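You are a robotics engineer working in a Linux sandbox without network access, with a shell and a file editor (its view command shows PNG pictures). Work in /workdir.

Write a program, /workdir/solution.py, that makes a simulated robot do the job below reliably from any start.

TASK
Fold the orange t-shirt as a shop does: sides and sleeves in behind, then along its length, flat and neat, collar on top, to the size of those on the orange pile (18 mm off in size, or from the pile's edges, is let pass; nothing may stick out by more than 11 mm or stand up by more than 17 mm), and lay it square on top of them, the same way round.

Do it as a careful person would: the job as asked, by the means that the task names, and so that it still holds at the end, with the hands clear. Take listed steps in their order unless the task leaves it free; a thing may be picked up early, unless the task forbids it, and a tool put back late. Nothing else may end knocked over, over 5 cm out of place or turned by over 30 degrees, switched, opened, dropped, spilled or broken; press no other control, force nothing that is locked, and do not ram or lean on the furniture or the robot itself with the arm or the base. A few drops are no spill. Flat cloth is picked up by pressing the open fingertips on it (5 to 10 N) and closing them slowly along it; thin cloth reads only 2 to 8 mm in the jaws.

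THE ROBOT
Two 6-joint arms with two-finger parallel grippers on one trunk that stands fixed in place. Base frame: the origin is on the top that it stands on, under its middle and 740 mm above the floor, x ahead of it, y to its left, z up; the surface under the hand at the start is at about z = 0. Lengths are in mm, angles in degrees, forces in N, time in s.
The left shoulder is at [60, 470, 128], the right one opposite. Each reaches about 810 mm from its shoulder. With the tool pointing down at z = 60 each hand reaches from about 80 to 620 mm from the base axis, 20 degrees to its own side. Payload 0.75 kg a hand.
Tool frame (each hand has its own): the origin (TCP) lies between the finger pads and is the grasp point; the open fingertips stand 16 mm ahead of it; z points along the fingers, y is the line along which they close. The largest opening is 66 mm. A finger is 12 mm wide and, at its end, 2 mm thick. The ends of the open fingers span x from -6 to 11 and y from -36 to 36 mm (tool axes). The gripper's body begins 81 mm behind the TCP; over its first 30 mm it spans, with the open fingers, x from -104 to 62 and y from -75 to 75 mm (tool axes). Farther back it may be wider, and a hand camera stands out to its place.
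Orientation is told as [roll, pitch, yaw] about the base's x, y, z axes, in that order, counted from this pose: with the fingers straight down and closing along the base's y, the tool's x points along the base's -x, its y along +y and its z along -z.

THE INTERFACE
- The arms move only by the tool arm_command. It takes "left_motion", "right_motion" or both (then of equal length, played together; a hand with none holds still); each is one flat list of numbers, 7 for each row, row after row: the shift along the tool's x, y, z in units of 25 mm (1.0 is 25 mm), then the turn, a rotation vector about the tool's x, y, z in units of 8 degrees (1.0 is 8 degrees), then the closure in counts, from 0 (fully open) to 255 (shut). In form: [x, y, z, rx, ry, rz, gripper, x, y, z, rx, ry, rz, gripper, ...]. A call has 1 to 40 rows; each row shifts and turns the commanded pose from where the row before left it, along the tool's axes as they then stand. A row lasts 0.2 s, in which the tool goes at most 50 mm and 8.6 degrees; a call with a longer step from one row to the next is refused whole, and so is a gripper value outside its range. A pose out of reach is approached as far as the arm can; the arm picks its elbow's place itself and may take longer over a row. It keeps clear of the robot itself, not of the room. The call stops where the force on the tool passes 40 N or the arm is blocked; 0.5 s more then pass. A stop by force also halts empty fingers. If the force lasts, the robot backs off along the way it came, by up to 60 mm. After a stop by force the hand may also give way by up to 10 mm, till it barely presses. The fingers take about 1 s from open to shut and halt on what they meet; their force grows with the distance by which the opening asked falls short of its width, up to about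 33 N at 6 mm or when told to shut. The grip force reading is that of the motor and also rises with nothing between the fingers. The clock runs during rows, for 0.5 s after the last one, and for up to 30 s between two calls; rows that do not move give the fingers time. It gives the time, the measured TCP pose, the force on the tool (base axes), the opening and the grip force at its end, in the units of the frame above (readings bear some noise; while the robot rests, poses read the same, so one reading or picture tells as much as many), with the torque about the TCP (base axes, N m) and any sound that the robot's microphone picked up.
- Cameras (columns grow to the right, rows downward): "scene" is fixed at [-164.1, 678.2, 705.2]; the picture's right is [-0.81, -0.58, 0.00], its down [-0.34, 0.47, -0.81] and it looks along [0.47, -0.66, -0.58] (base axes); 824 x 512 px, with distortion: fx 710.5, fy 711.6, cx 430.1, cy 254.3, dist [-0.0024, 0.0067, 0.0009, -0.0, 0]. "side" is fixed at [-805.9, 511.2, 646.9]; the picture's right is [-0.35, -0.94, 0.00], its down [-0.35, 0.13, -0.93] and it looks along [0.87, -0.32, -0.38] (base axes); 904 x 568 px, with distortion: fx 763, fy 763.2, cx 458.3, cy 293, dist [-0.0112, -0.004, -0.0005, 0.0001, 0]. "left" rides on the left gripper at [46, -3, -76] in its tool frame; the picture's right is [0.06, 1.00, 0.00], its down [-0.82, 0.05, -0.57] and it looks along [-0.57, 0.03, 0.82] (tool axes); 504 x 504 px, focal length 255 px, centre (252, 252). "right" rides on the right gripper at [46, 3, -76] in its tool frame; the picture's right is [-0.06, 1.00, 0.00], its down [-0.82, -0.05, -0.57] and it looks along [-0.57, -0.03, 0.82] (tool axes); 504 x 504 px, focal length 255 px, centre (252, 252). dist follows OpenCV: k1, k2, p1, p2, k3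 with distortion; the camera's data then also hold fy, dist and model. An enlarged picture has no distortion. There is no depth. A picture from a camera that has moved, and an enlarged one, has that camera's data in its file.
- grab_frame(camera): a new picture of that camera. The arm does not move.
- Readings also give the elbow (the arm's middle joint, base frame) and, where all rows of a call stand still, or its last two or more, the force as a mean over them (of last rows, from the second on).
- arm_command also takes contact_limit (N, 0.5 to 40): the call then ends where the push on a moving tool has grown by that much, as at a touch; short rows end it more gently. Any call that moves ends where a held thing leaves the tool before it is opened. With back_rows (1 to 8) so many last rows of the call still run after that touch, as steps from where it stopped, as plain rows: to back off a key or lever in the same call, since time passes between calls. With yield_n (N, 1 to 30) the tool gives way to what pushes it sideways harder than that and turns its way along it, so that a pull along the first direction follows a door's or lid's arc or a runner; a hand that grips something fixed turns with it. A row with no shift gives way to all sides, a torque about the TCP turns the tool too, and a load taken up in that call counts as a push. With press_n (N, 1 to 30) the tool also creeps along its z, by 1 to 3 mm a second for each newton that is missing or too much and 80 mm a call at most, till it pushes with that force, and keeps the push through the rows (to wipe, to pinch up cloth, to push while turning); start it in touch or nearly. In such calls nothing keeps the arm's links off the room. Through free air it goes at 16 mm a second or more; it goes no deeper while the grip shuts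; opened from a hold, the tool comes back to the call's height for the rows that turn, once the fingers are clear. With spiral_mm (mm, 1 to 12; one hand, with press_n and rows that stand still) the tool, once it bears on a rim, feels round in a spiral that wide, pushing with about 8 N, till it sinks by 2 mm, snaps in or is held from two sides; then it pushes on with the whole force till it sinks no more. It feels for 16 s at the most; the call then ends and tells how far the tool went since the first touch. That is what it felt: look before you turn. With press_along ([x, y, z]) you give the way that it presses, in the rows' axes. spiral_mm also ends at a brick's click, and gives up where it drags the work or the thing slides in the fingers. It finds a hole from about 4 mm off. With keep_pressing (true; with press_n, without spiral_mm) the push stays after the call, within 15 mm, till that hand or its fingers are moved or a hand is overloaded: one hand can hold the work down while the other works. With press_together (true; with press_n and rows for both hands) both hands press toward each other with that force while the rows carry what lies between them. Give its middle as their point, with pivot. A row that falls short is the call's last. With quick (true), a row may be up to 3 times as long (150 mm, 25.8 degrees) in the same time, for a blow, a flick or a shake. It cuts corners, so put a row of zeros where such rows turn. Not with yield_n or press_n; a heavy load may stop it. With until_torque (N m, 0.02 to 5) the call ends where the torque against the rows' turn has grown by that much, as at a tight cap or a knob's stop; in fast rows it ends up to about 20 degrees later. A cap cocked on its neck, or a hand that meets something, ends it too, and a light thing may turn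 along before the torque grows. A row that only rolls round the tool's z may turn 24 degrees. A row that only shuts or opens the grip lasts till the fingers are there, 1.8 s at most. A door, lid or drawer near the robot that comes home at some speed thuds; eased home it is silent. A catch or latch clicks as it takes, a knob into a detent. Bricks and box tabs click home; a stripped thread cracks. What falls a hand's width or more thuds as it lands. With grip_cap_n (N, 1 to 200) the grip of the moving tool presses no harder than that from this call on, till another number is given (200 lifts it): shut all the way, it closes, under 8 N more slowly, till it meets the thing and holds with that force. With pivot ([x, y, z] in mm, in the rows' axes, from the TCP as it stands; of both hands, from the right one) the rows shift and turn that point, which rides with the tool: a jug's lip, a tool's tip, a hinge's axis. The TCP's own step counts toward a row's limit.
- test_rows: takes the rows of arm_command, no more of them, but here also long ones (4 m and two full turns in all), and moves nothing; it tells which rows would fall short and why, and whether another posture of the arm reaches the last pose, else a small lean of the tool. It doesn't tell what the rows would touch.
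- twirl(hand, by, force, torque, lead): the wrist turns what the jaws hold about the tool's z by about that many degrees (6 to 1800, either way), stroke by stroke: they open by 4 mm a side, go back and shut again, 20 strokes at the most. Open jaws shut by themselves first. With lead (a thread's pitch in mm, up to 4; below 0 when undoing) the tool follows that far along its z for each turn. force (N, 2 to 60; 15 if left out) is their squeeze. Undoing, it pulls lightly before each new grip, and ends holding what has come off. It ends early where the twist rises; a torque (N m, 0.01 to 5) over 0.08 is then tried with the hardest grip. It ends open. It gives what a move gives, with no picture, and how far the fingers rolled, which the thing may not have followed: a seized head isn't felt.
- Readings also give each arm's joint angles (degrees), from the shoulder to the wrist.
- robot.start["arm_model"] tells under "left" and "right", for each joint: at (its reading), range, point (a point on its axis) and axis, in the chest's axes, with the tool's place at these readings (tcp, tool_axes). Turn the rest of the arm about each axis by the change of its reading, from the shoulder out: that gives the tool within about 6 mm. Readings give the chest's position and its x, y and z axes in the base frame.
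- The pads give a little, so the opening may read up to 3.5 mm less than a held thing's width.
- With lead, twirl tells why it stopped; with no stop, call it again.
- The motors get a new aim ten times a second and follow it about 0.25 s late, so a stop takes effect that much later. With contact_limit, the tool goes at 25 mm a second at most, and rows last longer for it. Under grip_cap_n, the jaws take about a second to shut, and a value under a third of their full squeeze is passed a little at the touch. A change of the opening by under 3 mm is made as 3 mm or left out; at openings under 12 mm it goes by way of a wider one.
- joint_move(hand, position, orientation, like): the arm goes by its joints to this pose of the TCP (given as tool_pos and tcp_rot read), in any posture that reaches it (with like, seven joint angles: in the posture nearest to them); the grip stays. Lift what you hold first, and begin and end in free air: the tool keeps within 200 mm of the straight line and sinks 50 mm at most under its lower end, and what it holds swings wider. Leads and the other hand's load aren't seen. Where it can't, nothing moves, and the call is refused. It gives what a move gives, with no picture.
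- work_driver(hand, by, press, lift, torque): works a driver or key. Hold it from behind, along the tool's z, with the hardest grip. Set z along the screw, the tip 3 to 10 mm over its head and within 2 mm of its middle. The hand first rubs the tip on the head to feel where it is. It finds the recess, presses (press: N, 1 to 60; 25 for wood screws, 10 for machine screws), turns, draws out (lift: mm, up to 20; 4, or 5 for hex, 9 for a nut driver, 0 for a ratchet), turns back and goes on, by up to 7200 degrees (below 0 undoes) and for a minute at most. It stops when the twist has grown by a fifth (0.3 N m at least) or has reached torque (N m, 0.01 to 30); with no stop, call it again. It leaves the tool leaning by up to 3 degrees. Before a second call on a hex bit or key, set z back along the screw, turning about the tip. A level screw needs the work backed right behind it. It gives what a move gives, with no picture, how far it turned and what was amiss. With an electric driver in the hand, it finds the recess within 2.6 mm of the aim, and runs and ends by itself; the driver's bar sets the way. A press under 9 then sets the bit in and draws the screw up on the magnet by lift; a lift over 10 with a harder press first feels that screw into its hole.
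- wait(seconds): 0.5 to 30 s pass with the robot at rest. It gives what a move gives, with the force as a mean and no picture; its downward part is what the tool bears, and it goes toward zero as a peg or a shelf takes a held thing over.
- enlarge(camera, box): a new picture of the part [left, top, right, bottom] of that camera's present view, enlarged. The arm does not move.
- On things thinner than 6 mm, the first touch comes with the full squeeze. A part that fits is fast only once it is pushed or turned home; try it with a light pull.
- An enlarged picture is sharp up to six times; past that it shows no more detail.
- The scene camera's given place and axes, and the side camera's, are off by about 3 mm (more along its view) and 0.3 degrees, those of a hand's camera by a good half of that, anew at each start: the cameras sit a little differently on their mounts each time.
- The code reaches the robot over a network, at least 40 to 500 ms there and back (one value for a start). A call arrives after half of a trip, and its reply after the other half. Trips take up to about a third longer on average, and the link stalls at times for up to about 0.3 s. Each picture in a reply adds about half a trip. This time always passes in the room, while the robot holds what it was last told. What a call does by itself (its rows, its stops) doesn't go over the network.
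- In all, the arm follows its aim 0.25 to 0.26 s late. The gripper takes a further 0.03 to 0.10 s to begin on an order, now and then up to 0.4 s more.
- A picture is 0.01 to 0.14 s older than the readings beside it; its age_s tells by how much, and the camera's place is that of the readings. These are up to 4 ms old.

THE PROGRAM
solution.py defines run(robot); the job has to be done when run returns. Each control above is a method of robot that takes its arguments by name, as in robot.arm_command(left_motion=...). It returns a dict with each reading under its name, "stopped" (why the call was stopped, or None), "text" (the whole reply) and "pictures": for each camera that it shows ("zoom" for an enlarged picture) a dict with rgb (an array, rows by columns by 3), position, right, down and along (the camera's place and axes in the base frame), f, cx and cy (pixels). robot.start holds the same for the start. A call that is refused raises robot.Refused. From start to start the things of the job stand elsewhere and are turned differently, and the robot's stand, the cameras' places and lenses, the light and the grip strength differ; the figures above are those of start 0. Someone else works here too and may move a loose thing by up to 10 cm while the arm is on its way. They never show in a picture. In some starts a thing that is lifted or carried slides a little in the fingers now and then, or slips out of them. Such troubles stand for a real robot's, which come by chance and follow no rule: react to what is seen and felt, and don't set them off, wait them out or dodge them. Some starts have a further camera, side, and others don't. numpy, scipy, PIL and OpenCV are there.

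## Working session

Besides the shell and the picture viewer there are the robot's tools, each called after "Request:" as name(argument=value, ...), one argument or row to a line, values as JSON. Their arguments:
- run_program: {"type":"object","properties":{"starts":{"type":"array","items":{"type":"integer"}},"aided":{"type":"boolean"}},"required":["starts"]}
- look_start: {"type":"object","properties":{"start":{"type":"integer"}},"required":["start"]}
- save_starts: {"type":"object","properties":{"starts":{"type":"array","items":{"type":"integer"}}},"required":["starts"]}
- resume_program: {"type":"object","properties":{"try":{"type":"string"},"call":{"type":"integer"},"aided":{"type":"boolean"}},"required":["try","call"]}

Start 0 reads:
time_s: 0.0
left_tool_pos: [433.8, 394.0, 234.5]
left_tcp_rot: [0.1, 0.9, 0.0]
left_wrist_force: [-0.4, -0.9, -0.4]
left_wrist_torque: [-0.01, -0.01, -0.02]
left_finger_gap: 66.0
left_gripper_force: 0.0
left_joint angles: [11.5, 4.9, 0.0, 82.7, 0.1, 93.3, 11.4]
left_elbow: [143.1, 453.1, 422.1]
right_tool_pos: [289.6, -6.9, 235.4]
right_tcp_rot: [-0.4, 0.2, 0.1]
right_wrist_force: [1.6, 2.3, 0.5]
right_wrist_torque: [-0.06, 0.07, 0.02]
right_finger_gap: 66.0
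right_gripper_force: 0.1
right_joint angles: [63.6, 42.5, 0.0, 22.6, 0.1, 115.4, 63.5]
right_elbow: [170.0, -249.0, 309.1]
chest position: [-0.1, 0.1, 127.9]
chest axes: [[1.0, 0.0, 0.0], [0.0, 1.0, 0.0], [0.0, 0.0, 1.0]]
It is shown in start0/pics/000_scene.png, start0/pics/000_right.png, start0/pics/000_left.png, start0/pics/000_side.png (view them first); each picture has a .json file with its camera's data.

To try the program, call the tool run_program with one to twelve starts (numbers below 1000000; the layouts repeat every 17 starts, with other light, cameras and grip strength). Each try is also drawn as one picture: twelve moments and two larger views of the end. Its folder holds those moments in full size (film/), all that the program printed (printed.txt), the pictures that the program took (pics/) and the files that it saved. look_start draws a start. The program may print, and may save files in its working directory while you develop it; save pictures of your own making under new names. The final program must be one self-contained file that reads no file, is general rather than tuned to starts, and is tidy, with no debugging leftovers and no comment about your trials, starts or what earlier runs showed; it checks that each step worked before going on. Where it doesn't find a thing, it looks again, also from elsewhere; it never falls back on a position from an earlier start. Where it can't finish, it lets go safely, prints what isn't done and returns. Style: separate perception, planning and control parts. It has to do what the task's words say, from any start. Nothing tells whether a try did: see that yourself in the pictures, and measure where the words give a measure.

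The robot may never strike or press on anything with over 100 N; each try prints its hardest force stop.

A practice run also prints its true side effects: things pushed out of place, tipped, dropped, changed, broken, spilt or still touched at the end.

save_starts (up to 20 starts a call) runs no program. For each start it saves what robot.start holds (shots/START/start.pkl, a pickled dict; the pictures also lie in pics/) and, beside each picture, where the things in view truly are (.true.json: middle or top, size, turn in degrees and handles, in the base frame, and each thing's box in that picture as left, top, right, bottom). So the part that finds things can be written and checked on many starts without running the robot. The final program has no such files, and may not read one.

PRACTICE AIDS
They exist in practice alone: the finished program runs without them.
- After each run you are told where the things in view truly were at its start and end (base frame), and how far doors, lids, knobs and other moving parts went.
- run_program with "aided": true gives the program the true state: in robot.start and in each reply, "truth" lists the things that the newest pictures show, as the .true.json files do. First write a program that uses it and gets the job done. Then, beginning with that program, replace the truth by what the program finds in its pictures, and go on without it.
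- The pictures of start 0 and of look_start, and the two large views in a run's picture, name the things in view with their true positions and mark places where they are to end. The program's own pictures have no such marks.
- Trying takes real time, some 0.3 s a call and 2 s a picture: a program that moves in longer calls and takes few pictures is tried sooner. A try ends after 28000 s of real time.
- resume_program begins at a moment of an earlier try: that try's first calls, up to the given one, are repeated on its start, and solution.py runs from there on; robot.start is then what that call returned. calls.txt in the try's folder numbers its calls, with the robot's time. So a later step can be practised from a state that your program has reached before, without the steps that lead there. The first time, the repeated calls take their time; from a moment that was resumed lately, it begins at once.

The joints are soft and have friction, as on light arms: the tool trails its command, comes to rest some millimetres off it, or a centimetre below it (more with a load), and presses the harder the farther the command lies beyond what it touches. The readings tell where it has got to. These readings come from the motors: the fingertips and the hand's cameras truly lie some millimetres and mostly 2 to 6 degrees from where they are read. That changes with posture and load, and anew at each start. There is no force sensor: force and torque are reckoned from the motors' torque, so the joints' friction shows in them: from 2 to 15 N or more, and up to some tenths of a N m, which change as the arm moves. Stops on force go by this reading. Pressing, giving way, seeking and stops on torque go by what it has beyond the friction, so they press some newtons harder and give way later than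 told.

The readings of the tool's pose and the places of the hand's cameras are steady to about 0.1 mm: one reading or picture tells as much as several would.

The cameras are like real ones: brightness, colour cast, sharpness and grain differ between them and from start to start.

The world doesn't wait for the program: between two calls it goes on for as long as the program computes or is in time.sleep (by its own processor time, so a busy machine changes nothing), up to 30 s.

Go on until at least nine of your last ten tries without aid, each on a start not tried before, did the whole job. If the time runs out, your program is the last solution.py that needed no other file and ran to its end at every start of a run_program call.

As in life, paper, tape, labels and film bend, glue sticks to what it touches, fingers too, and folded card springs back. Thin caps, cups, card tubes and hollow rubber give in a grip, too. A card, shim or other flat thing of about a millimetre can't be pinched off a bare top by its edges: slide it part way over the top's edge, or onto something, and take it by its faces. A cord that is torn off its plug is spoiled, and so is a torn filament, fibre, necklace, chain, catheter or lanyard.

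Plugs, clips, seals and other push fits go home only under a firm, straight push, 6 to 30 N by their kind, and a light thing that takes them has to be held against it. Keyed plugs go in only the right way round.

```bash
cd /workdir; ls -laR . | head -50; cat start0/pics/*.json; nproc; free -g; python3 -V
```

```text
.:
total 16
drwxr-xr-x  4 agent agent 4096 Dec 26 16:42 .
drwxr-xr-x 22 root  root  4096 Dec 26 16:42 ..
drwxr-xr-x  2 agent agent 4096 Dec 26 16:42 pics
drwxr-xr-x  3 agent agent 4096 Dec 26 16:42 start0

./pics:
total 8
drwxr-xr-x 2 agent agent 4096 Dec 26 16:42 .
drwxr-xr-x 4 agent agent 4096 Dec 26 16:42 ..

./start0:
total 12
drwxr-xr-x 3 agent agent 4096 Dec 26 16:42 .
drwxr-xr-x 4 agent agent 4096 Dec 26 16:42 ..
drwxr-xr-x 2 agent agent 4096 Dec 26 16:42 pics

./start0/pics:
total 1844
drwxr-xr-x 2 agent agent   4096 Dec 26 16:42 .
drwxr-xr-x 3 agent agent   4096 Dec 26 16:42 ..
-rw-r--r-- 1 agent agent    194 Jan  1  1970 000_left.json
-rw-r--r-- 1 agent agent 239740 Jan  1  1970 000_left.png
-rw-r--r-- 1 agent agent    195 Jan  1  1970 000_right.json
-rw-r--r-- 1 agent agent 301527 Jan  1  1970 000_right.png
-rw-r--r-- 1 agent agent    273 Jan  1  1970 000_scene.json
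-rw-r--r-- 1 agent agent 624596 Jan  1  1970 000_scene.png
-rw-r--r-- 1 agent agent    272 Jan  1  1970 000_side.json
-rw-r--r-- 1 agent agent 689072 Jan  1  1970 000_side.png
{"position": [388.5, 391.4, 311.3], "right": [-0.0596, 0.9982, 0.0021], "down": [0.8252, 0.048, 0.5628], "along": [0.5616, 0.0353, -0.8266], "f": 254.7, "cx": 252.0, "cy": 252.0, "age_s": 0.079}{"position": [243.2, -4.7, 311.7], "right": [0.0574, 0.9983, -0.0088], "down": [0.8183, -0.042, 0.5732], "along": [0.5719, -0.0402, -0.8193], "f": 254.7, "cx": 252.0, "cy": 252.0, "age_s": 0.089}{"position": [-164.1, 678.2, 705.2], "right": [-0.8126, -0.5828, 0.0], "down": [-0.3386, 0.4722, -0.8138], "along": [0.4743, -0.6614, -0.5811], "f": 710.5, "cx": 430.1, "cy": 254.3, "fy": 711.6, "dist": [-0.0024, 0.0067, 0.0009, -0.0, 0], "model": "radial", "age_s": 0.068}{"position": [-805.9, 511.2, 646.9], "right": [-0.3489, -0.9372, 0.0], "down": [-0.3545, 0.132, -0.9257], "along": [0.8675, -0.323, -0.3782], "f": 763.0, "cx": 458.3, "cy": 293.0, "fy": 763.2, "dist": [-0.0112, -0.004, -0.0005, 0.0001, 0], "model": "radial", "age_s": 0.1}2
               total        used        free      shared  buff/cache   available
Mem:               3           0           3           0           0           3
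Swap:              0           0           0
Python 3.13.15
```

View /workdir/start0/pics/000_scene.png

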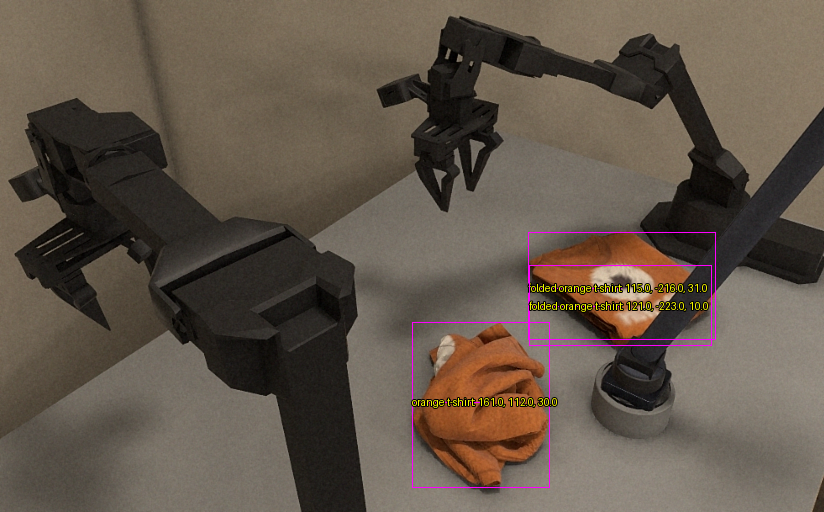

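View /workdir/start0/pics/000_side.png

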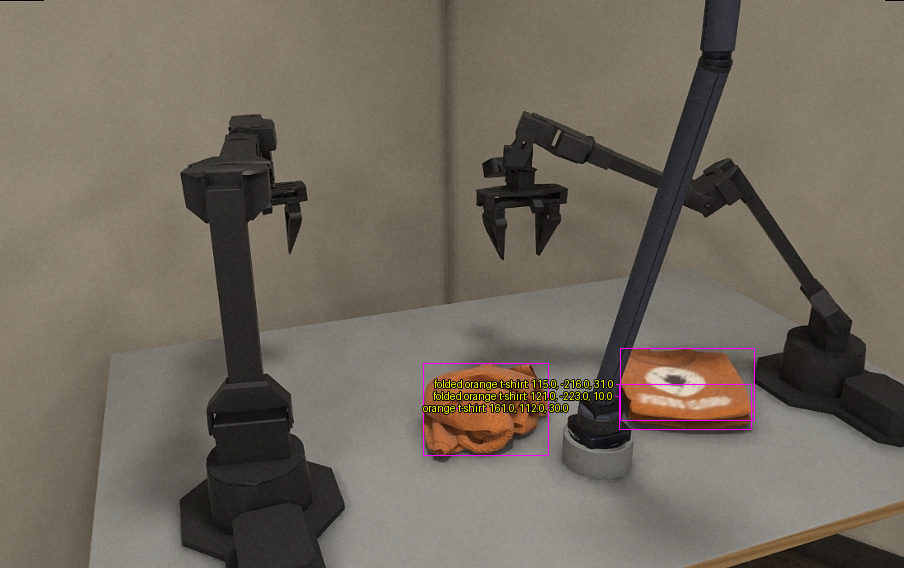

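View /workdir/start0/pics/000_left.png

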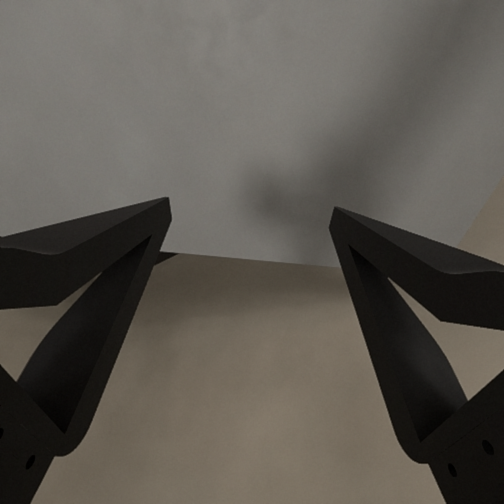

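View /workdir/start0/pics/000_right.png

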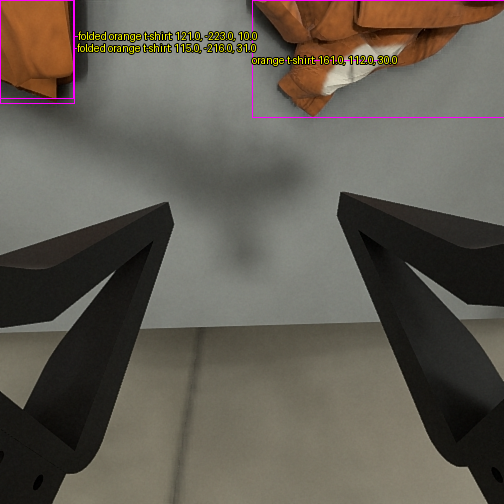

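Request:
save_starts(
  starts=[0,1,2,3,4,5,6,7,8,9,10,11,12,13,14,15,16],
)

```text
shots/0: start.pkl, pics/000_scene.true.json, pics/000_right.true.json, pics/000_left.true.json, pics/000_side.true.json
shots/1: start.pkl, pics/000_scene.true.json, pics/000_right.true.json, pics/000_left.true.json, pics/000_side.true.json
shots/2: start.pkl, pics/000_scene.true.json, pics/000_right.true.json, pics/000_left.true.json, pics/000_side.true.json
shots/3: start.pkl, pics/000_scene.true.json, pics/000_right.true.json, pics/000_left.true.json, pics/000_side.true.json
shots/4: start.pkl, pics/000_scene.true.json, pics/000_right.true.json, pics/000_left.true.json, pics/000_side.true.json
shots/5: start.pkl, pics/000_scene.true.json, pics/000_right.true.json, pics/000_left.true.json, pics/000_side.true.json
shots/6: start.pkl, pics/000_scene.true.json, pics/000_right.true.json, pics/000_left.true.json, pics/000_side.true.json
shots/7: start.pkl, pics/000_scene.true.json, pics/000_right.true.json, pics/000_left.true.json, pics/000_side.true.json
shots/8: start.pkl, pics/000_scene.true.json, pics/000_right.true.json, pics/000_left.true.json, pics/000_side.true.json
shots/9: start.pkl, pics/000_scene.true.json, pics/000_right.true.json, pics/000_left.true.json, pics/000_side.true.json
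shots/10: start.pkl, pics/000_scene.true.json, pics/000_right.true.json, pics/000_left.true.json, pics/000_side.true.json
shots/11: start.pkl, pics/000_scene.true.json, pics/000_right.true.json, pics/000_left.true.json, pics/000_side.true.json
shots/12: start.pkl, pics/000_scene.true.json, pics/000_right.true.json, pics/000_left.true.json, pics/000_side.true.json
shots/13: start.pkl, pics/000_scene.true.json, pics/000_right.true.json, pics/000_left.true.json, pics/000_side.true.json
shots/14: start.pkl, pics/000_scene.true.json, pics/000_right.true.json, pics/000_left.true.json, pics/000_side.true.json
shots/15: start.pkl, pics/000_scene.true.json, pics/000_right.true.json, pics/000_left.true.json, pics/000_side.true.json
shots/16: start.pkl, pics/000_scene.true.json, pics/000_right.true.json, pics/000_left.true.json, pics/000_side.true.json
```

Request:
look_start(
  start=1,
)

```text
time_s: 0.0
left_tool_pos: [257.6, 329.8, 363.4]
left_tcp_rot: [0.3, 0.5, 0.0]
left_wrist_force: [0.5, 0.1, -0.1]
left_wrist_torque: [0.04, -0.03, -0.02]
left_finger_gap: 65.9
left_gripper_force: 0.1
left_joint angles: [35.3, -16.0, 0.0, 80.2, 0.1, 116.4, 35.3]
left_elbow: [38.9, 484.7, 433.0]
right_tool_pos: [395.5, -471.0, 203.6]
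right_tcp_rot: [-0.2, 0.7, -0.3]
right_wrist_force: [0.6, -0.2, -0.5]
right_wrist_torque: [-0.01, -0.05, -0.02]
right_finger_gap: 65.9
right_gripper_force: 0.1
right_joint angles: [-0.1, -3.8, 0.0, 99.2, -0.2, 85.4, 0.2]
right_elbow: [99.0, -470.0, 431.1]
chest position: [0.2, 0.0, 127.8]
chest axes: [[1.0, 0.0, 0.0], [0.0, 1.0, 0.0], [0.0, 0.0, 1.0]]
pictures: runs/002_start1/pics/000_scene.png, runs/002_start1/pics/000_right.png, runs/002_start1/pics/000_left.png, runs/002_start1/pics/000_side.png
```

```bash
cd /workdir; ls shots/0 shots/0/pics; cat shots/0/pics/000_scene.true.json; echo; python3 -c "
import pickle,pprint
d=pickle.load(open('shots/0/start.pkl','rb'))
for k,v in d.items():
    if k=='pictures':
        for c,p in v.items(): print(c,{a:(b.shape if a=='rgb' else b) for a,b in p.items()})
    else: print(k); pprint.pprint(v,width=200)
"; pip list 2>/dev/null; which gcc cc g++ clang
```

```text
shots/0:
pics
start.pkl

shots/0/pics:
000_left.json
000_left.png
000_left.true.json
000_right.json
000_right.png
000_right.true.json
000_scene.json
000_scene.png
000_scene.true.json
000_side.json
000_side.png
000_side.true.json
{"time_s": 0.0, "things": [{"name": "orange t-shirt", "centre": [161.0, 112.0, 30.0], "corners": [[164.0, 212.0, 9.0], [71.0, 210.0, 15.0], [148.0, 6.0, 13.0], [273.0, 72.0, 6.0]], "top_z": 88.0, "own_corners": [[84.0, 135.0, 2.0], [149.0, 83.0, 4.0], [147.0, 26.0, 1.0], [109.0, 203.0, 1.0]], "lies_open": 0.18, "neck": [260.0, 84.0, 9.0], "box": [412, 322, 549, 487]}, {"name": "folded orange t-shirt", "centre": [115.0, -216.0, 31.0], "size": [215.0, 244.0, 21.0], "yaw": -113.0, "tilt": 0, "foot_top_z": [21.0, 41.0], "box": [528, 232, 715, 339]}, {"name": "folded orange t-shirt", "centre": [121.0, -223.0, 10.0], "size": [215.0, 244.0, 21.0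], "yaw": -116.0, "tilt": 0, "foot_top_z": [-2.0, 22.0], "box": [529, 265, 711, 345]}]}
stopped
None
text
('time_s: 0.0\n'
 'left_tool_pos: [433.8, 394.0, 234.5]\n'
 'left_tcp_rot: [0.1, 0.9, 0.0]\n'
 'left_wrist_force: [-0.4, -0.9, -0.4]\n'
 'left_wrist_torque: [-0.01, -0.01, -0.02]\n'
 'left_finger_gap: 66.0\n'
 'left_gripper_force: 0.0\n'
 'left_joint angles: [11.5, 4.9, 0.0, 82.7, 0.1, 93.3, 11.4]\n'
 'left_elbow: [143.1, 453.1, 422.1]\n'
 'right_tool_pos: [289.6, -6.9, 235.4]\n'
 'right_tcp_rot: [-0.4, 0.2, 0.1]\n'
 'right_wrist_force: [1.6, 2.3, 0.5]\n'
 'right_wrist_torque: [-0.06, 0.07, 0.02]\n'
 'right_finger_gap: 66.0\n'
 'right_gripper_force: 0.1\n'
 'right_joint angles: [63.6, 42.5, 0.0, 22.6, 0.1, 115.4, 63.5]\n'
 'right_elbow: [170.0, -249.0, 309.1]\n'
 'chest position: [-0.1, 0.1, 127.9]\n'
 'chest axes: [[1.0, 0.0, 0.0], [0.0, 1.0, 0.0], [0.0, 0.0, 1.0]]')
time_s
0.0
left_tool_pos
[433.8, 394.0, 234.5]
left_tcp_rot
[0.1, 0.9, 0.0]
left_wrist_force
[-0.4, -0.9, -0.4]
left_wrist_torque
[-0.01, -0.01, -0.02]
left_finger_gap
66.0
left_gripper_force
0.0
left_joint angles
[11.5, 4.9, 0.0, 82.7, 0.1, 93.3, 11.4]
left_elbow
[143.1, 453.1, 422.1]
right_tool_pos
[289.6, -6.9, 235.4]
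right_tcp_rot
[-0.4, 0.2, 0.1]
right_wrist_force
[1.6, 2.3, 0.5]
right_wrist_torque
[-0.06, 0.07, 0.02]
right_finger_gap
66.0
right_gripper_force
0.1
right_joint angles
[63.6, 42.5, 0.0, 22.6, 0.1, 115.4, 63.5]
right_elbow
[170.0, -249.0, 309.1]
chest position
[-0.1, 0.1, 127.9]
chest axes
[[1.0, 0.0, 0.0], [0.0, 1.0, 0.0], [0.0, 0.0, 1.0]]
scene {'position': array([-164.1,  678.2,  705.2]), 'right': array([-0.8126, -0.5828,  0.    ]), 'down': array([-0.3386,  0.4722, -0.8138]), 'along': array([ 0.4743, -0.6614, -0.5811]), 'f': 710.5, 'cx': 430.1, 'cy': 254.3, 'fy': 711.6, 'dist': array([-0.0024,  0.0067,  0.0009, -0.    ,  0.    ]), 'model': 'radial', 'age_s': 0.068, 'rgb': (512, 824, 3)}
right {'position': array([243.2,  -4.7, 311.7]), 'right': array([ 0.0574,  0.9983, -0.0088]), 'down': array([ 0.8183, -0.042 ,  0.5732]), 'along': array([ 0.5719, -0.0402, -0.8193]), 'f': 254.7, 'cx': 252.0, 'cy': 252.0, 'age_s': 0.089, 'rgb': (504, 504, 3)}
left {'position': array([388.5, 391.4, 311.3]), 'right': array([-0.0596,  0.9982,  0.0021]), 'down': array([0.8252, 0.048 , 0.5628]), 'along': array([ 0.5616,  0.0353, -0.8266]), 'f': 254.7, 'cx': 252.0, 'cy': 252.0, 'age_s': 0.079, 'rgb': (504, 504, 3)}
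side {'position': array([-805.9,  511.2,  646.9]), 'right': array([-0.3489, -0.9372,  0.    ]), 'down': array([-0.3545,  0.132 , -0.9257]), 'along': array([ 0.8675, -0.323 , -0.3782]), 'f': 763.0, 'cx': 458.3, 'cy': 293.0, 'fy': 763.2, 'dist': array([-0.0112, -0.004 , -0.0005,  0.0001,  0.    ]), 'model': 'radial', 'age_s': 0.1, 'rgb': (568, 904, 3)}
arm_model
{'left': {'at': [11.45, 4.89, 0.0, 82.75, 0.08, 93.33, 11.38],
          'axis': [[0.0, 0.0, -1.0], [0.1985, 0.9801, 0.0], [0.0, 0.0, 0.0], [0.1985, 0.9801, 0.0], [-0.9793, 0.1984, -0.0413], [0.1986, 0.9801, -0.0014], [0.0168, -0.002, 0.9999]],
          'point': [[60.0, 470.0, -48.0], [60.0, 470.0, 0.0], [60.0, 470.0, 0.0], [143.2, 453.1, 293.9], [339.1, 413.5, 302.1], [437.0, 393.6, 306.3], [435.2, 393.8, 201.5]],
          'range': [[-175.0, 175.0], [-104.0, 70.0], [0.0, 0.0], [2.0, 178.0], [-175.0, 175.0], [-105.0, 126.0], [-175.0, 175.0]],
          'slides': [False, False, False, False, False, False, False],
          'tcp': [433.7, 394.0, 106.5],
          'tool_axes': [[-0.9999, 0.0005, 0.016], [0.0006, 1.0, 0.002], [-0.016, 0.002, -0.9999]]},
 'right': {'at': [63.61, 42.48, 0.0, 22.62, 0.06, 115.4, 63.48],
           'axis': [[0.0, 0.0, 1.0], [-0.8958, 0.4445, 0.0], [0.0, 0.0, 0.0], [-0.8958, 0.4445, 0.0], [0.4032, 0.8126, 0.421], [-0.896, 0.444, 0.001], [-0.0049, -0.0075, -1.0]],
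           'point': [[60.0, -470.0, -48.0], [60.0, -470.0, 0.0], [60.0, -470.0, 0.0], [169.6, -249.2, 181.1], [250.2, -86.6, 265.2], [290.5, -5.4, 307.3], [290.0, -6.2, 202.6]],
           'range': [[-175.0, 175.0], [-104.0, 70.0], [0.0, 0.0], [2.0, 178.0], [-175.0, 175.0], [-105.0, 126.0], [-175.0, 175.0]],
           'slides': [False, False, False, False, False, False, False],
           'tcp': [289.6, -6.9, 107.6],
           'tool_axes': [[-1.0, -0.002, 0.0041], [-0.002, 1.0, -0.0075], [-0.0041, -0.0075, -1.0]]}}which: no gcc in (/usr/local/sbin:/usr/local/bin:/usr/sbin:/usr/bin:/sbin:/bin)
which: no cc in (/usr/local/sbin:/usr/local/bin:/usr/sbin:/usr/bin:/sbin:/bin)
which: no g++ in (/usr/local/sbin:/usr/local/bin:/usr/sbin:/usr/bin:/sbin:/bin)
which: no clang in (/usr/local/sbin:/usr/local/bin:/usr/sbin:/usr/bin:/sbin:/bin)
```

```bash
cd /workdir; python3 -c "
from PIL import Image, ImageDraw
import glob,os
W,H=618,384
for k,r in enumerate([range(0,9),range(9,17)]):
    M=Image.new('RGB',(W*3,H*3))
    for j,i in enumerate(r):
        im=Image.open(f'shots/{i}/pics/000_scene.png').convert('RGB');print(i,im.size,os.path.exists(f'shots/{i}/pics/000_side.png'))
        im=im.resize((W,H)); ImageDraw.Draw(im).text((5,5),str(i),fill='yellow')
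        M.paste(im,((j%3)*W,(j//3)*H))
    M.save(f'/tmp/m{k}.png')
"; python3 -c "
import json,pickle
for i in range(17):
    d=pickle.load(open(f'shots/{i}/start.pkl','rb'))
    print(i,d['left_tool_pos'],d['right_tool_pos'],d['pictures']['scene']['position'],d['pictures']['scene']['along'],d['pictures']['scene']['f'])
    print('  ',open(f'shots/{i}/pics/000_scene.true.json').read().replace('\n',''))
"
```

```text
0 (824, 512) True
1 (824, 512) True
2 (824, 512) True
3 (824, 512) True
4 (824, 512) True
5 (824, 512) True
6 (824, 512) True
7 (824, 512) True
8 (824, 512) True
9 (824, 512) True
10 (824, 512) True
11 (824, 512) True
12 (824, 512) True
13 (824, 512) True
14 (824, 512) True
15 (824, 512) True
16 (824, 512) True
0 [433.8, 394.0, 234.5] [289.6, -6.9, 235.4] [-164.1  678.2  705.2] [ 0.4743 -0.6614 -0.5811] 710.5
   {"time_s": 0.0, "things": [{"name": "orange t-shirt", "centre": [161.0, 112.0, 30.0], "corners": [[164.0, 212.0, 9.0], [71.0, 210.0, 15.0], [148.0, 6.0, 13.0], [273.0, 72.0, 6.0]], "top_z": 88.0, "own_corners": [[84.0, 135.0, 2.0], [149.0, 83.0, 4.0], [147.0, 26.0, 1.0], [109.0, 203.0, 1.0]], "lies_open": 0.18, "neck": [260.0, 84.0, 9.0], "box": [412, 322, 549, 487]}, {"name": "folded orange t-shirt", "centre": [115.0, -216.0, 31.0], "size": [215.0, 244.0, 21.0], "yaw": -113.0, "tilt": 0, "foot_top_z": [21.0, 41.0], "box": [528, 232, 715, 339]}, {"name": "folded orange t-shirt", "centre": [121.0, -223.0, 10.0], "size": [215.0, 244.0, 21.0], "yaw": -116.0, "tilt": 0, "foot_top_z": [-2.0, 22.0], "box": [529, 265, 711, 345]}]}
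1 [257.6, 329.8, 363.4] [395.5, -471.0, 203.6] [1010.1 -445.2  629.1] [-0.8219  0.364  -0.4382] 710.5
   {"time_s": 0.0, "things": [{"name": "orange t-shirt", "centre": [164.0, 128.0, 30.0], "corners": [[84.0, 67.0, 9.0], [144.0, -4.0, 15.0], [255.0, 184.0, 13.0], [125.0, 240.0, 6.0]], "top_z": 88.0, "own_corners": [[195.0, 53.0, 2.0], [194.0, 136.0, 4.0], [240.0, 170.0, 1.0], [126.0, 30.0, 1.0]], "lies_open": 0.18, "neck": [124.0, 222.0, 9.0], "box": [460, 269, 610, 350]}, {"name": "folded orange t-shirt", "centre": [524.0, 236.0, 31.0], "size": [215.0, 244.0, 21.0], "yaw": 59.0, "tilt": 0, "foot_top_z": [21.0, 41.0], "box": [666, 366, 864, 494]}, {"name": "folded orange t-shirt", "centre": [513.0, 244.0, 10.0], "size": [215.0, 244.0, 21.0], "yaw": 56.0, "tilt": 0, "foot_top_z": [-2.0, 22.0], "box": [670, 387, 864, 504]}]}
2 [304.1, 287.5, 289.6] [286.4, -37.7, 269.5] [ -37.3 -278.5  769.2] [ 0.3007  0.5423 -0.7846] 710.5
   {"time_s": 0.0, "things": [{"name": "orange t-shirt", "centre": [209.0, 102.0, 30.0], "corners": [[217.0, 202.0, 9.0], [123.0, 204.0, 15.0], [191.0, -3.0, 13.0], [319.0, 57.0, 6.0]], "top_z": 88.0, "own_corners": [[133.0, 128.0, 2.0], [196.0, 74.0, 4.0], [191.0, 18.0, 1.0], [161.0, 195.0, 1.0]], "lies_open": 0.18, "neck": [306.0, 70.0, 9.0], "box": [359, 264, 554, 423]}, {"name": "folded orange t-shirt", "centre": [143.0, -210.0, 31.0], "size": [215.0, 244.0, 21.0], "yaw": -64.0, "tilt": 0, "foot_top_z": [21.0, 41.0], "box": [490, 465, 630, 524]}, {"name": "folded orange t-shirt", "centre": [156.0, -212.0, 10.0], "size": [215.0, 244.0, 21.0], "yaw": -67.0, "tilt": 0, "foot_top_z": [-2.0, 22.0], "box": [555, 472, 608, 506]}]}
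3 [282.4, 427.1, 275.7] [395.5, -470.4, 203.5] [923.2  62.9 893.2] [-0.7472 -0.0937 -0.6579] 646.5
   {"time_s": 0.0, "things": [{"name": "orange t-shirt", "centre": [203.0, 219.0, 30.0], "corners": [[156.0, 130.0, 9.0], [241.0, 92.0, 15.0], [261.0, 309.0, 13.0], [119.0, 304.0, 6.0]], "top_z": 88.0, "own_corners": [[262.0, 165.0, 2.0], [226.0, 240.0, 4.0], [253.0, 290.0, 1.0], [211.0, 115.0, 1.0]], "lies_open": 0.17, "neck": [126.0, 287.0, 9.0], "box": [492, 320, 639, 416]}, {"name": "folded orange t-shirt", "centre": [499.0, 359.0, 31.0], "size": [215.0, 244.0, 21.0], "yaw": 63.0, "tilt": 0, "foot_top_z": [21.0, 41.0], "box": [610, 454, 775, 524]}, {"name": "folded orange t-shirt", "centre": [488.0, 367.0, 10.0], "size": [215.0, 244.0, 21.0], "yaw": 61.0, "tilt": 0, "foot_top_z": [-2.0, 22.0]}]}
4 [294.0, 362.6, 340.8] [288.9, -7.7, 235.6] [741.9 346.7 688.1] [-0.7772 -0.2548 -0.5753] 710.5
   {"time_s": 0.0, "things": [{"name": "orange t-shirt", "centre": [194.0, 106.0, 30.0], "corners": [[159.0, 12.0, 9.0], [248.0, -16.0, 15.0], [240.0, 202.0, 13.0], [101.0, 180.0, 6.0]], "top_z": 88.0, "own_corners": [[259.0, 60.0, 2.0], [214.0, 129.0, 4.0], [235.0, 182.0, 1.0], [214.0, 3.0, 1.0]], "lies_open": 0.18, "neck": [110.0, 164.0, 9.0], "box": [271, 350, 474, 487]}, {"name": "folded orange t-shirt", "centre": [416.0, 351.0, 31.0], "size": [215.0, 244.0, 21.0], "yaw": 32.0, "tilt": 0, "foot_top_z": [21.0, 41.0]}, {"name": "folded orange t-shirt", "centre": [420.0, 367.0, 10.0], "size": [215.0, 244.0, 21.0], "yaw": 30.0, "tilt": 0, "foot_top_z": [-2.0, 22.0]}]}
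5 [281.7, 62.3, 267.7] [358.6, -212.3, 234.7] [-169.2  414.8  627.2] [ 0.4369 -0.6869 -0.5808] 710.5
   {"time_s": 0.0, "things": [{"name": "orange t-shirt", "centre": [213.0, -14.0, 30.0], "corners": [[193.0, -113.0, 9.0], [286.0, -126.0, 15.0], [243.0, 88.0, 13.0], [109.0, 44.0, 6.0]], "top_z": 88.0, "own_corners": [[285.0, -49.0, 2.0], [229.0, 12.0, 4.0], [241.0, 68.0, 1.0], [250.0, -112.0, 1.0]], "lies_open": 0.18, "neck": [120.0, 30.0, 9.0], "box": [261, 322, 427, 495]}, {"name": "folded orange t-shirt", "centre": [273.0, 269.0, 31.0], "size": [215.0, 244.0, 21.0], "yaw": 102.0, "tilt": 0, "foot_top_z": [21.0, 41.0], "box": [-3, 451, 259, 524]}, {"name": "folded orange t-shirt", "centre": [260.0, 267.0, 10.0], "size": [215.0, 244.0, 21.0], "yaw": 99.0, "tilt": 0, "foot_top_z": [-2.0, 22.0]}]}
6 [304.5, 401.7, 325.6] [395.5, -470.5, 203.5] [875.8  51.9 936.6] [-0.7212 -0.0837 -0.6877] 645.7
   {"time_s": 0.0, "things": [{"name": "orange t-shirt", "centre": [170.0, 101.0, 30.0], "corners": [[81.0, 53.0, 9.0], [130.0, -26.0, 15.0], [268.0, 142.0, 13.0], [148.0, 218.0, 6.0]], "top_z": 88.0, "own_corners": [[188.0, 23.0, 2.0], [200.0, 105.0, 4.0], [251.0, 131.0, 1.0], [117.0, 10.0, 1.0]], "lies_open": 0.18, "neck": [145.0, 200.0, 9.0], "box": [436, 309, 573, 419]}, {"name": "folded orange t-shirt", "centre": [504.0, 395.0, 31.0], "size": [215.0, 244.0, 21.0], "yaw": 66.0, "tilt": 0, "foot_top_z": [21.0, 41.0], "box": [653, 482, 773, 524]}, {"name": "folded orange t-shirt", "centre": [494.0, 404.0, 10.0], "size": [215.0, 244.0, 21.0], "yaw": 64.0, "tilt": 0, "foot_top_z": [-2.0, 22.0]}]}
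7 [344.9, 235.6, 234.7] [337.3, -103.8, 233.4] [-82.2 435.3 751.2] [ 0.3827 -0.5609 -0.7341] 710.5
   {"time_s": 0.0, "things": [{"name": "orange t-shirt", "centre": [188.0, 71.0, 30.0], "corners": [[201.0, -28.0, 9.0], [293.0, -11.0, 15.0], [184.0, 177.0, 13.0], [71.0, 92.0, 6.0]], "top_z": 88.0, "own_corners": [[267.0, 61.0, 2.0], [195.0, 101.0, 4.0], [188.0, 158.0, 1.0], [254.0, -10.0, 1.0]], "lies_open": 0.18, "neck": [86.0, 83.0, 9.0], "box": [342, 308, 491, 485]}, {"name": "folded orange t-shirt", "centre": [340.0, 419.0, 31.0], "size": [215.0, 244.0, 21.0], "yaw": 63.0, "tilt": 0, "foot_top_z": [21.0, 41.0], "box": [169, 494, 175, 505]}, {"name": "folded orange t-shirt", "centre": [335.0, 425.0, 10.0], "size": [215.0, 244.0, 21.0], "yaw": 61.0, "tilt": 0, "foot_top_z": [-2.0, 22.0]}]}
8 [288.1, 12.4, 232.7] [401.1, -447.0, 269.0] [ 787.7 -517.8  591.1] [-0.7612  0.4368 -0.4793] 710.5
   {"time_s": 0.0, "things": [{"name": "orange t-shirt", "centre": [288.0, -97.0, 30.0], "corners": [[313.0, -195.0, 9.0], [402.0, -167.0, 15.0], [272.0, 8.0, 13.0], [170.0, -90.0, 6.0]], "top_z": 88.0, "own_corners": [[369.0, -98.0, 2.0], [292.0, -67.0, 4.0], [279.0, -11.0, 1.0], [364.0, -170.0, 1.0]], "lies_open": 0.18, "neck": [186.0, -97.0, 9.0], "box": [450, 342, 602, 515]}, {"name": "folded orange t-shirt", "centre": [224.0, 268.0, 31.0], "size": [215.0, 244.0, 21.0], "yaw": 103.0, "tilt": 0, "foot_top_z": [21.0, 41.0], "box": [602, 254, 808, 361]}, {"name": "folded orange t-shirt", "centre": [211.0, 266.0, 10.0], "size": [215.0, 244.0, 21.0], "yaw": 100.0, "tilt": 0, "foot_top_z": [-2.0, 22.0], "box": [599, 298, 802, 370]}]}
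9 [287.8, 19.8, 233.1] [349.8, -228.3, 235.1] [ -89.  -387.9  725.3] [ 0.529   0.4856 -0.696 ] 710.5
   {"time_s": 0.0, "things": [{"name": "orange t-shirt", "centre": [350.0, -129.0, 30.0], "corners": [[384.0, -35.0, 9.0], [295.0, -7.0, 15.0], [304.0, -225.0, 13.0], [443.0, -202.0, 6.0]], "top_z": 88.0, "own_corners": [[284.0, -83.0, 2.0], [329.0, -152.0, 4.0], [309.0, -205.0, 1.0], [328.0, -26.0, 1.0]], "lies_open": 0.18, "neck": [434.0, -186.0, 9.0], "box": [410, 312, 615, 475]}, {"name": "folded orange t-shirt", "centre": [323.0, -436.0, 31.0], "size": [215.0, 244.0, 21.0], "yaw": -67.0, "tilt": 0, "foot_top_z": [21.0, 41.0], "box": [652, 456, 709, 524]}, {"name": "folded orange t-shirt", "centre": [336.0, -437.0, 10.0], "size": [215.0, 244.0, 21.0], "yaw": -70.0, "tilt": 0, "foot_top_z": [-2.0, 22.0]}]}
10 [296.6, 193.1, 300.2] [344.7, -75.4, 233.3] [555.9 -14.7 760.3] [-0.6117  0.1699 -0.7727] 710.5
   {"time_s": 0.0, "things": [{"name": "orange t-shirt", "centre": [148.0, 47.0, 30.0], "corners": [[164.0, -52.0, 9.0], [256.0, -32.0, 15.0], [142.0, 154.0, 13.0], [31.0, 65.0, 6.0]], "top_z": 88.0, "own_corners": [[229.0, 39.0, 2.0], [155.0, 78.0, 4.0], [147.0, 134.0, 1.0], [217.0, -32.0, 1.0]], "lies_open": 0.18, "neck": [47.0, 56.0, 9.0], "box": [302, 310, 472, 485]}, {"name": "folded orange t-shirt", "centre": [319.0, 432.0, 31.0], "size": [215.0, 244.0, 21.0], "yaw": 81.0, "tilt": 0, "foot_top_z": [21.0, 41.0], "box": [652, 342, 864, 524]}, {"name": "folded orange t-shirt", "centre": [311.0, 448.0, 10.0], "size": [215.0, 244.0, 21.0], "yaw": 78.0, "tilt": 0, "foot_top_z": [-2.0, 22.0], "box": [655, 398, 713, 524]}]}
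11 [347.1, 232.1, 234.9] [345.8, -71.7, 232.8] [ -74.5 -387.7  825.1] [ 0.2403  0.5962 -0.7661] 710.5
   {"time_s": 0.0, "things": [{"name": "orange t-shirt", "centre": [157.0, -10.0, 30.0], "corners": [[73.0, -65.0, 9.0], [129.0, -140.0, 15.0], [251.0, 41.0, 13.0], [124.0, 105.0, 6.0]], "top_z": 88.0, "own_corners": [[183.0, -86.0, 2.0], [187.0, -3.0, 4.0], [235.0, 28.0, 1.0], [113.0, -105.0, 1.0]], "lies_open": 0.18, "neck": [123.0, 87.0, 9.0], "box": [416, 313, 557, 505]}, {"name": "folded orange t-shirt", "centre": [304.0, 235.0, 31.0], "size": [215.0, 244.0, 21.0], "yaw": 72.0, "tilt": 0, "foot_top_z": [21.0, 41.0], "box": [425, 174, 590, 285]}, {"name": "folded orange t-shirt", "centre": [296.0, 245.0, 10.0], "size": [215.0, 244.0, 21.0], "yaw": 70.0, "tilt": 0, "foot_top_z": [-2.0, 22.0], "box": [423, 193, 581, 290]}]}
12 [412.1, 397.6, 262.0] [395.5, -470.6, 203.2] [1038.9  151.   823.3] [-0.8028 -0.1751 -0.57  ] 695.8
   {"time_s": 0.0, "things": [{"name": "orange t-shirt", "centre": [251.0, 93.0, 30.0], "corners": [[173.0, 30.0, 9.0], [237.0, -39.0, 15.0], [340.0, 153.0, 13.0], [208.0, 204.0, 6.0]], "top_z": 88.0, "own_corners": [[285.0, 20.0, 2.0], [281.0, 103.0, 4.0], [325.0, 138.0, 1.0], [217.0, -6.0, 1.0]], "lies_open": 0.18, "neck": [208.0, 186.0, 9.0], "box": [426, 330, 580, 444]}, {"name": "folded orange t-shirt", "centre": [335.0, 434.0, 31.0], "size": [215.0, 244.0, 21.0], "yaw": 53.0, "tilt": 0, "foot_top_z": [21.0, 41.0], "box": [642, 390, 847, 524]}, {"name": "folded orange t-shirt", "centre": [326.0, 445.0, 10.0], "size": [215.0, 244.0, 21.0], "yaw": 50.0, "tilt": 0, "foot_top_z": [-2.0, 22.0], "box": [644, 467, 849, 524]}]}
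13 [253.4, 333.4, 361.6] [395.6, -470.5, 203.5] [ 891.6 -316.7  718.4] [-0.7601  0.2597 -0.5957] 704.0
   {"time_s": 0.0, "things": [{"name": "orange t-shirt", "centre": [262.0, 89.0, 30.0], "corners": [[258.0, 190.0, 9.0], [165.0, 181.0, 15.0], [256.0, -17.0, 13.0], [377.0, 58.0, 6.0]], "top_z": 88.0, "own_corners": [[184.0, 107.0, 2.0], [252.0, 60.0, 4.0], [254.0, 3.0, 1.0], [203.0, 176.0, 1.0]], "lies_open": 0.18, "neck": [362.0, 69.0, 9.0], "box": [483, 290, 622, 418]}, {"name": "folded orange t-shirt", "centre": [179.0, -212.0, 31.0], "size": [215.0, 244.0, 21.0], "yaw": -94.0, "tilt": 0, "foot_top_z": [21.0, 41.0], "box": [256, 290, 421, 424]}, {"name": "folded orange t-shirt", "centre": [188.0, -224.0, 10.0], "size": [215.0, 244.0, 21.0], "yaw": -97.0, "tilt": 0, "foot_top_z": [-2.0, 22.0], "box": [254, 356, 416, 438]}]}
14 [279.4, 393.2, 292.1] [395.5, -469.2, 203.3] [-201.1  431.2  743.9] [ 0.597  -0.4404 -0.6705] 710.5
   {"time_s": 0.0, "things": [{"name": "orange t-shirt", "centre": [196.0, 163.0, 30.0], "corners": [[151.0, 73.0, 9.0], [237.0, 36.0, 15.0], [252.0, 253.0, 13.0], [111.0, 246.0, 6.0]], "top_z": 88.0, "own_corners": [[256.0, 110.0, 2.0], [219.0, 183.0, 4.0], [245.0, 234.0, 1.0], [205.0, 58.0, 1.0]], "lies_open": 0.18, "neck": [118.0, 229.0, 9.0], "box": [316, 359, 491, 524]}, {"name": "folded orange t-shirt", "centre": [513.0, 423.0, 31.0], "size": [215.0, 244.0, 21.0], "yaw": 24.0, "tilt": 0, "foot_top_z": [21.0, 41.0], "box": [78, 286, 210, 439]}, {"name": "folded orange t-shirt", "centre": [514.0, 433.0, 10.0], "size": [215.0, 244.0, 21.0], "yaw": 21.0, "tilt": 0, "foot_top_z": [-2.0, 22.0], "box": [114, 344, 207, 441]}]}
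15 [336.1, 107.2, 260.8] [304.7, -177.5, 234.4] [ 711.  -287.1  546. ] [-0.7162  0.4391 -0.5424] 704.9
   {"time_s": 0.0, "things": [{"name": "orange t-shirt", "centre": [322.0, -68.0, 30.0], "corners": [[310.0, 32.0, 9.0], [218.0, 15.0, 15.0], [325.0, -175.0, 13.0], [439.0, -90.0, 6.0]], "top_z": 88.0, "own_corners": [[243.0, -57.0, 2.0], [315.0, -98.0, 4.0], [321.0, -155.0, 1.0], [257.0, 14.0, 1.0]], "lies_open": 0.18, "neck": [424.0, -81.0, 9.0], "box": [312, 369, 516, 524]}, {"name": "folded orange t-shirt", "centre": [304.0, -410.0, 31.0], "size": [215.0, 244.0, 21.0], "yaw": -69.0, "tilt": 0, "foot_top_z": [21.0, 41.0], "box": [-4, 482, 111, 524]}, {"name": "folded orange t-shirt", "centre": [317.0, -409.0, 10.0], "size": [215.0, 244.0, 21.0], "yaw": -72.0, "tilt": 0, "foot_top_z": [-2.0, 22.0]}]}
16 [286.1, 305.8, 346.8] [396.0, -469.5, 203.6] [ 143.4 -697.1  787.8] [ 0.0997  0.704  -0.7032] 523.9
   {"time_s": 0.0, "things": [{"name": "orange t-shirt", "centre": [151.0, 93.0, 30.0], "corners": [[70.0, 33.0, 9.0], [129.0, -39.0, 15.0], [242.0, 148.0, 13.0], [113.0, 206.0, 6.0]], "top_z": 88.0, "own_corners": [[180.0, 18.0, 2.0], [180.0, 101.0, 4.0], [227.0, 134.0, 1.0], [112.0, -4.0, 1.0]], "lies_open": 0.18, "neck": [112.0, 188.0, 9.0], "box": [336, 210, 423, 306]}, {"name": "folded orange t-shirt", "centre": [491.0, 360.0, 31.0], "size": [215.0, 244.0, 21.0], "yaw": 52.0, "tilt": 0, "foot_top_z": [21.0, 41.0], "box": [451, 134, 562, 198]}, {"name": "folded orange t-shirt", "centre": [482.0, 371.0, 10.0], "size": [215.0, 244.0, 21.0], "yaw": 50.0, "tilt": 0, "foot_top_z": [-2.0, 22.0], "box": [449, 171, 556, 203]}]}
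```

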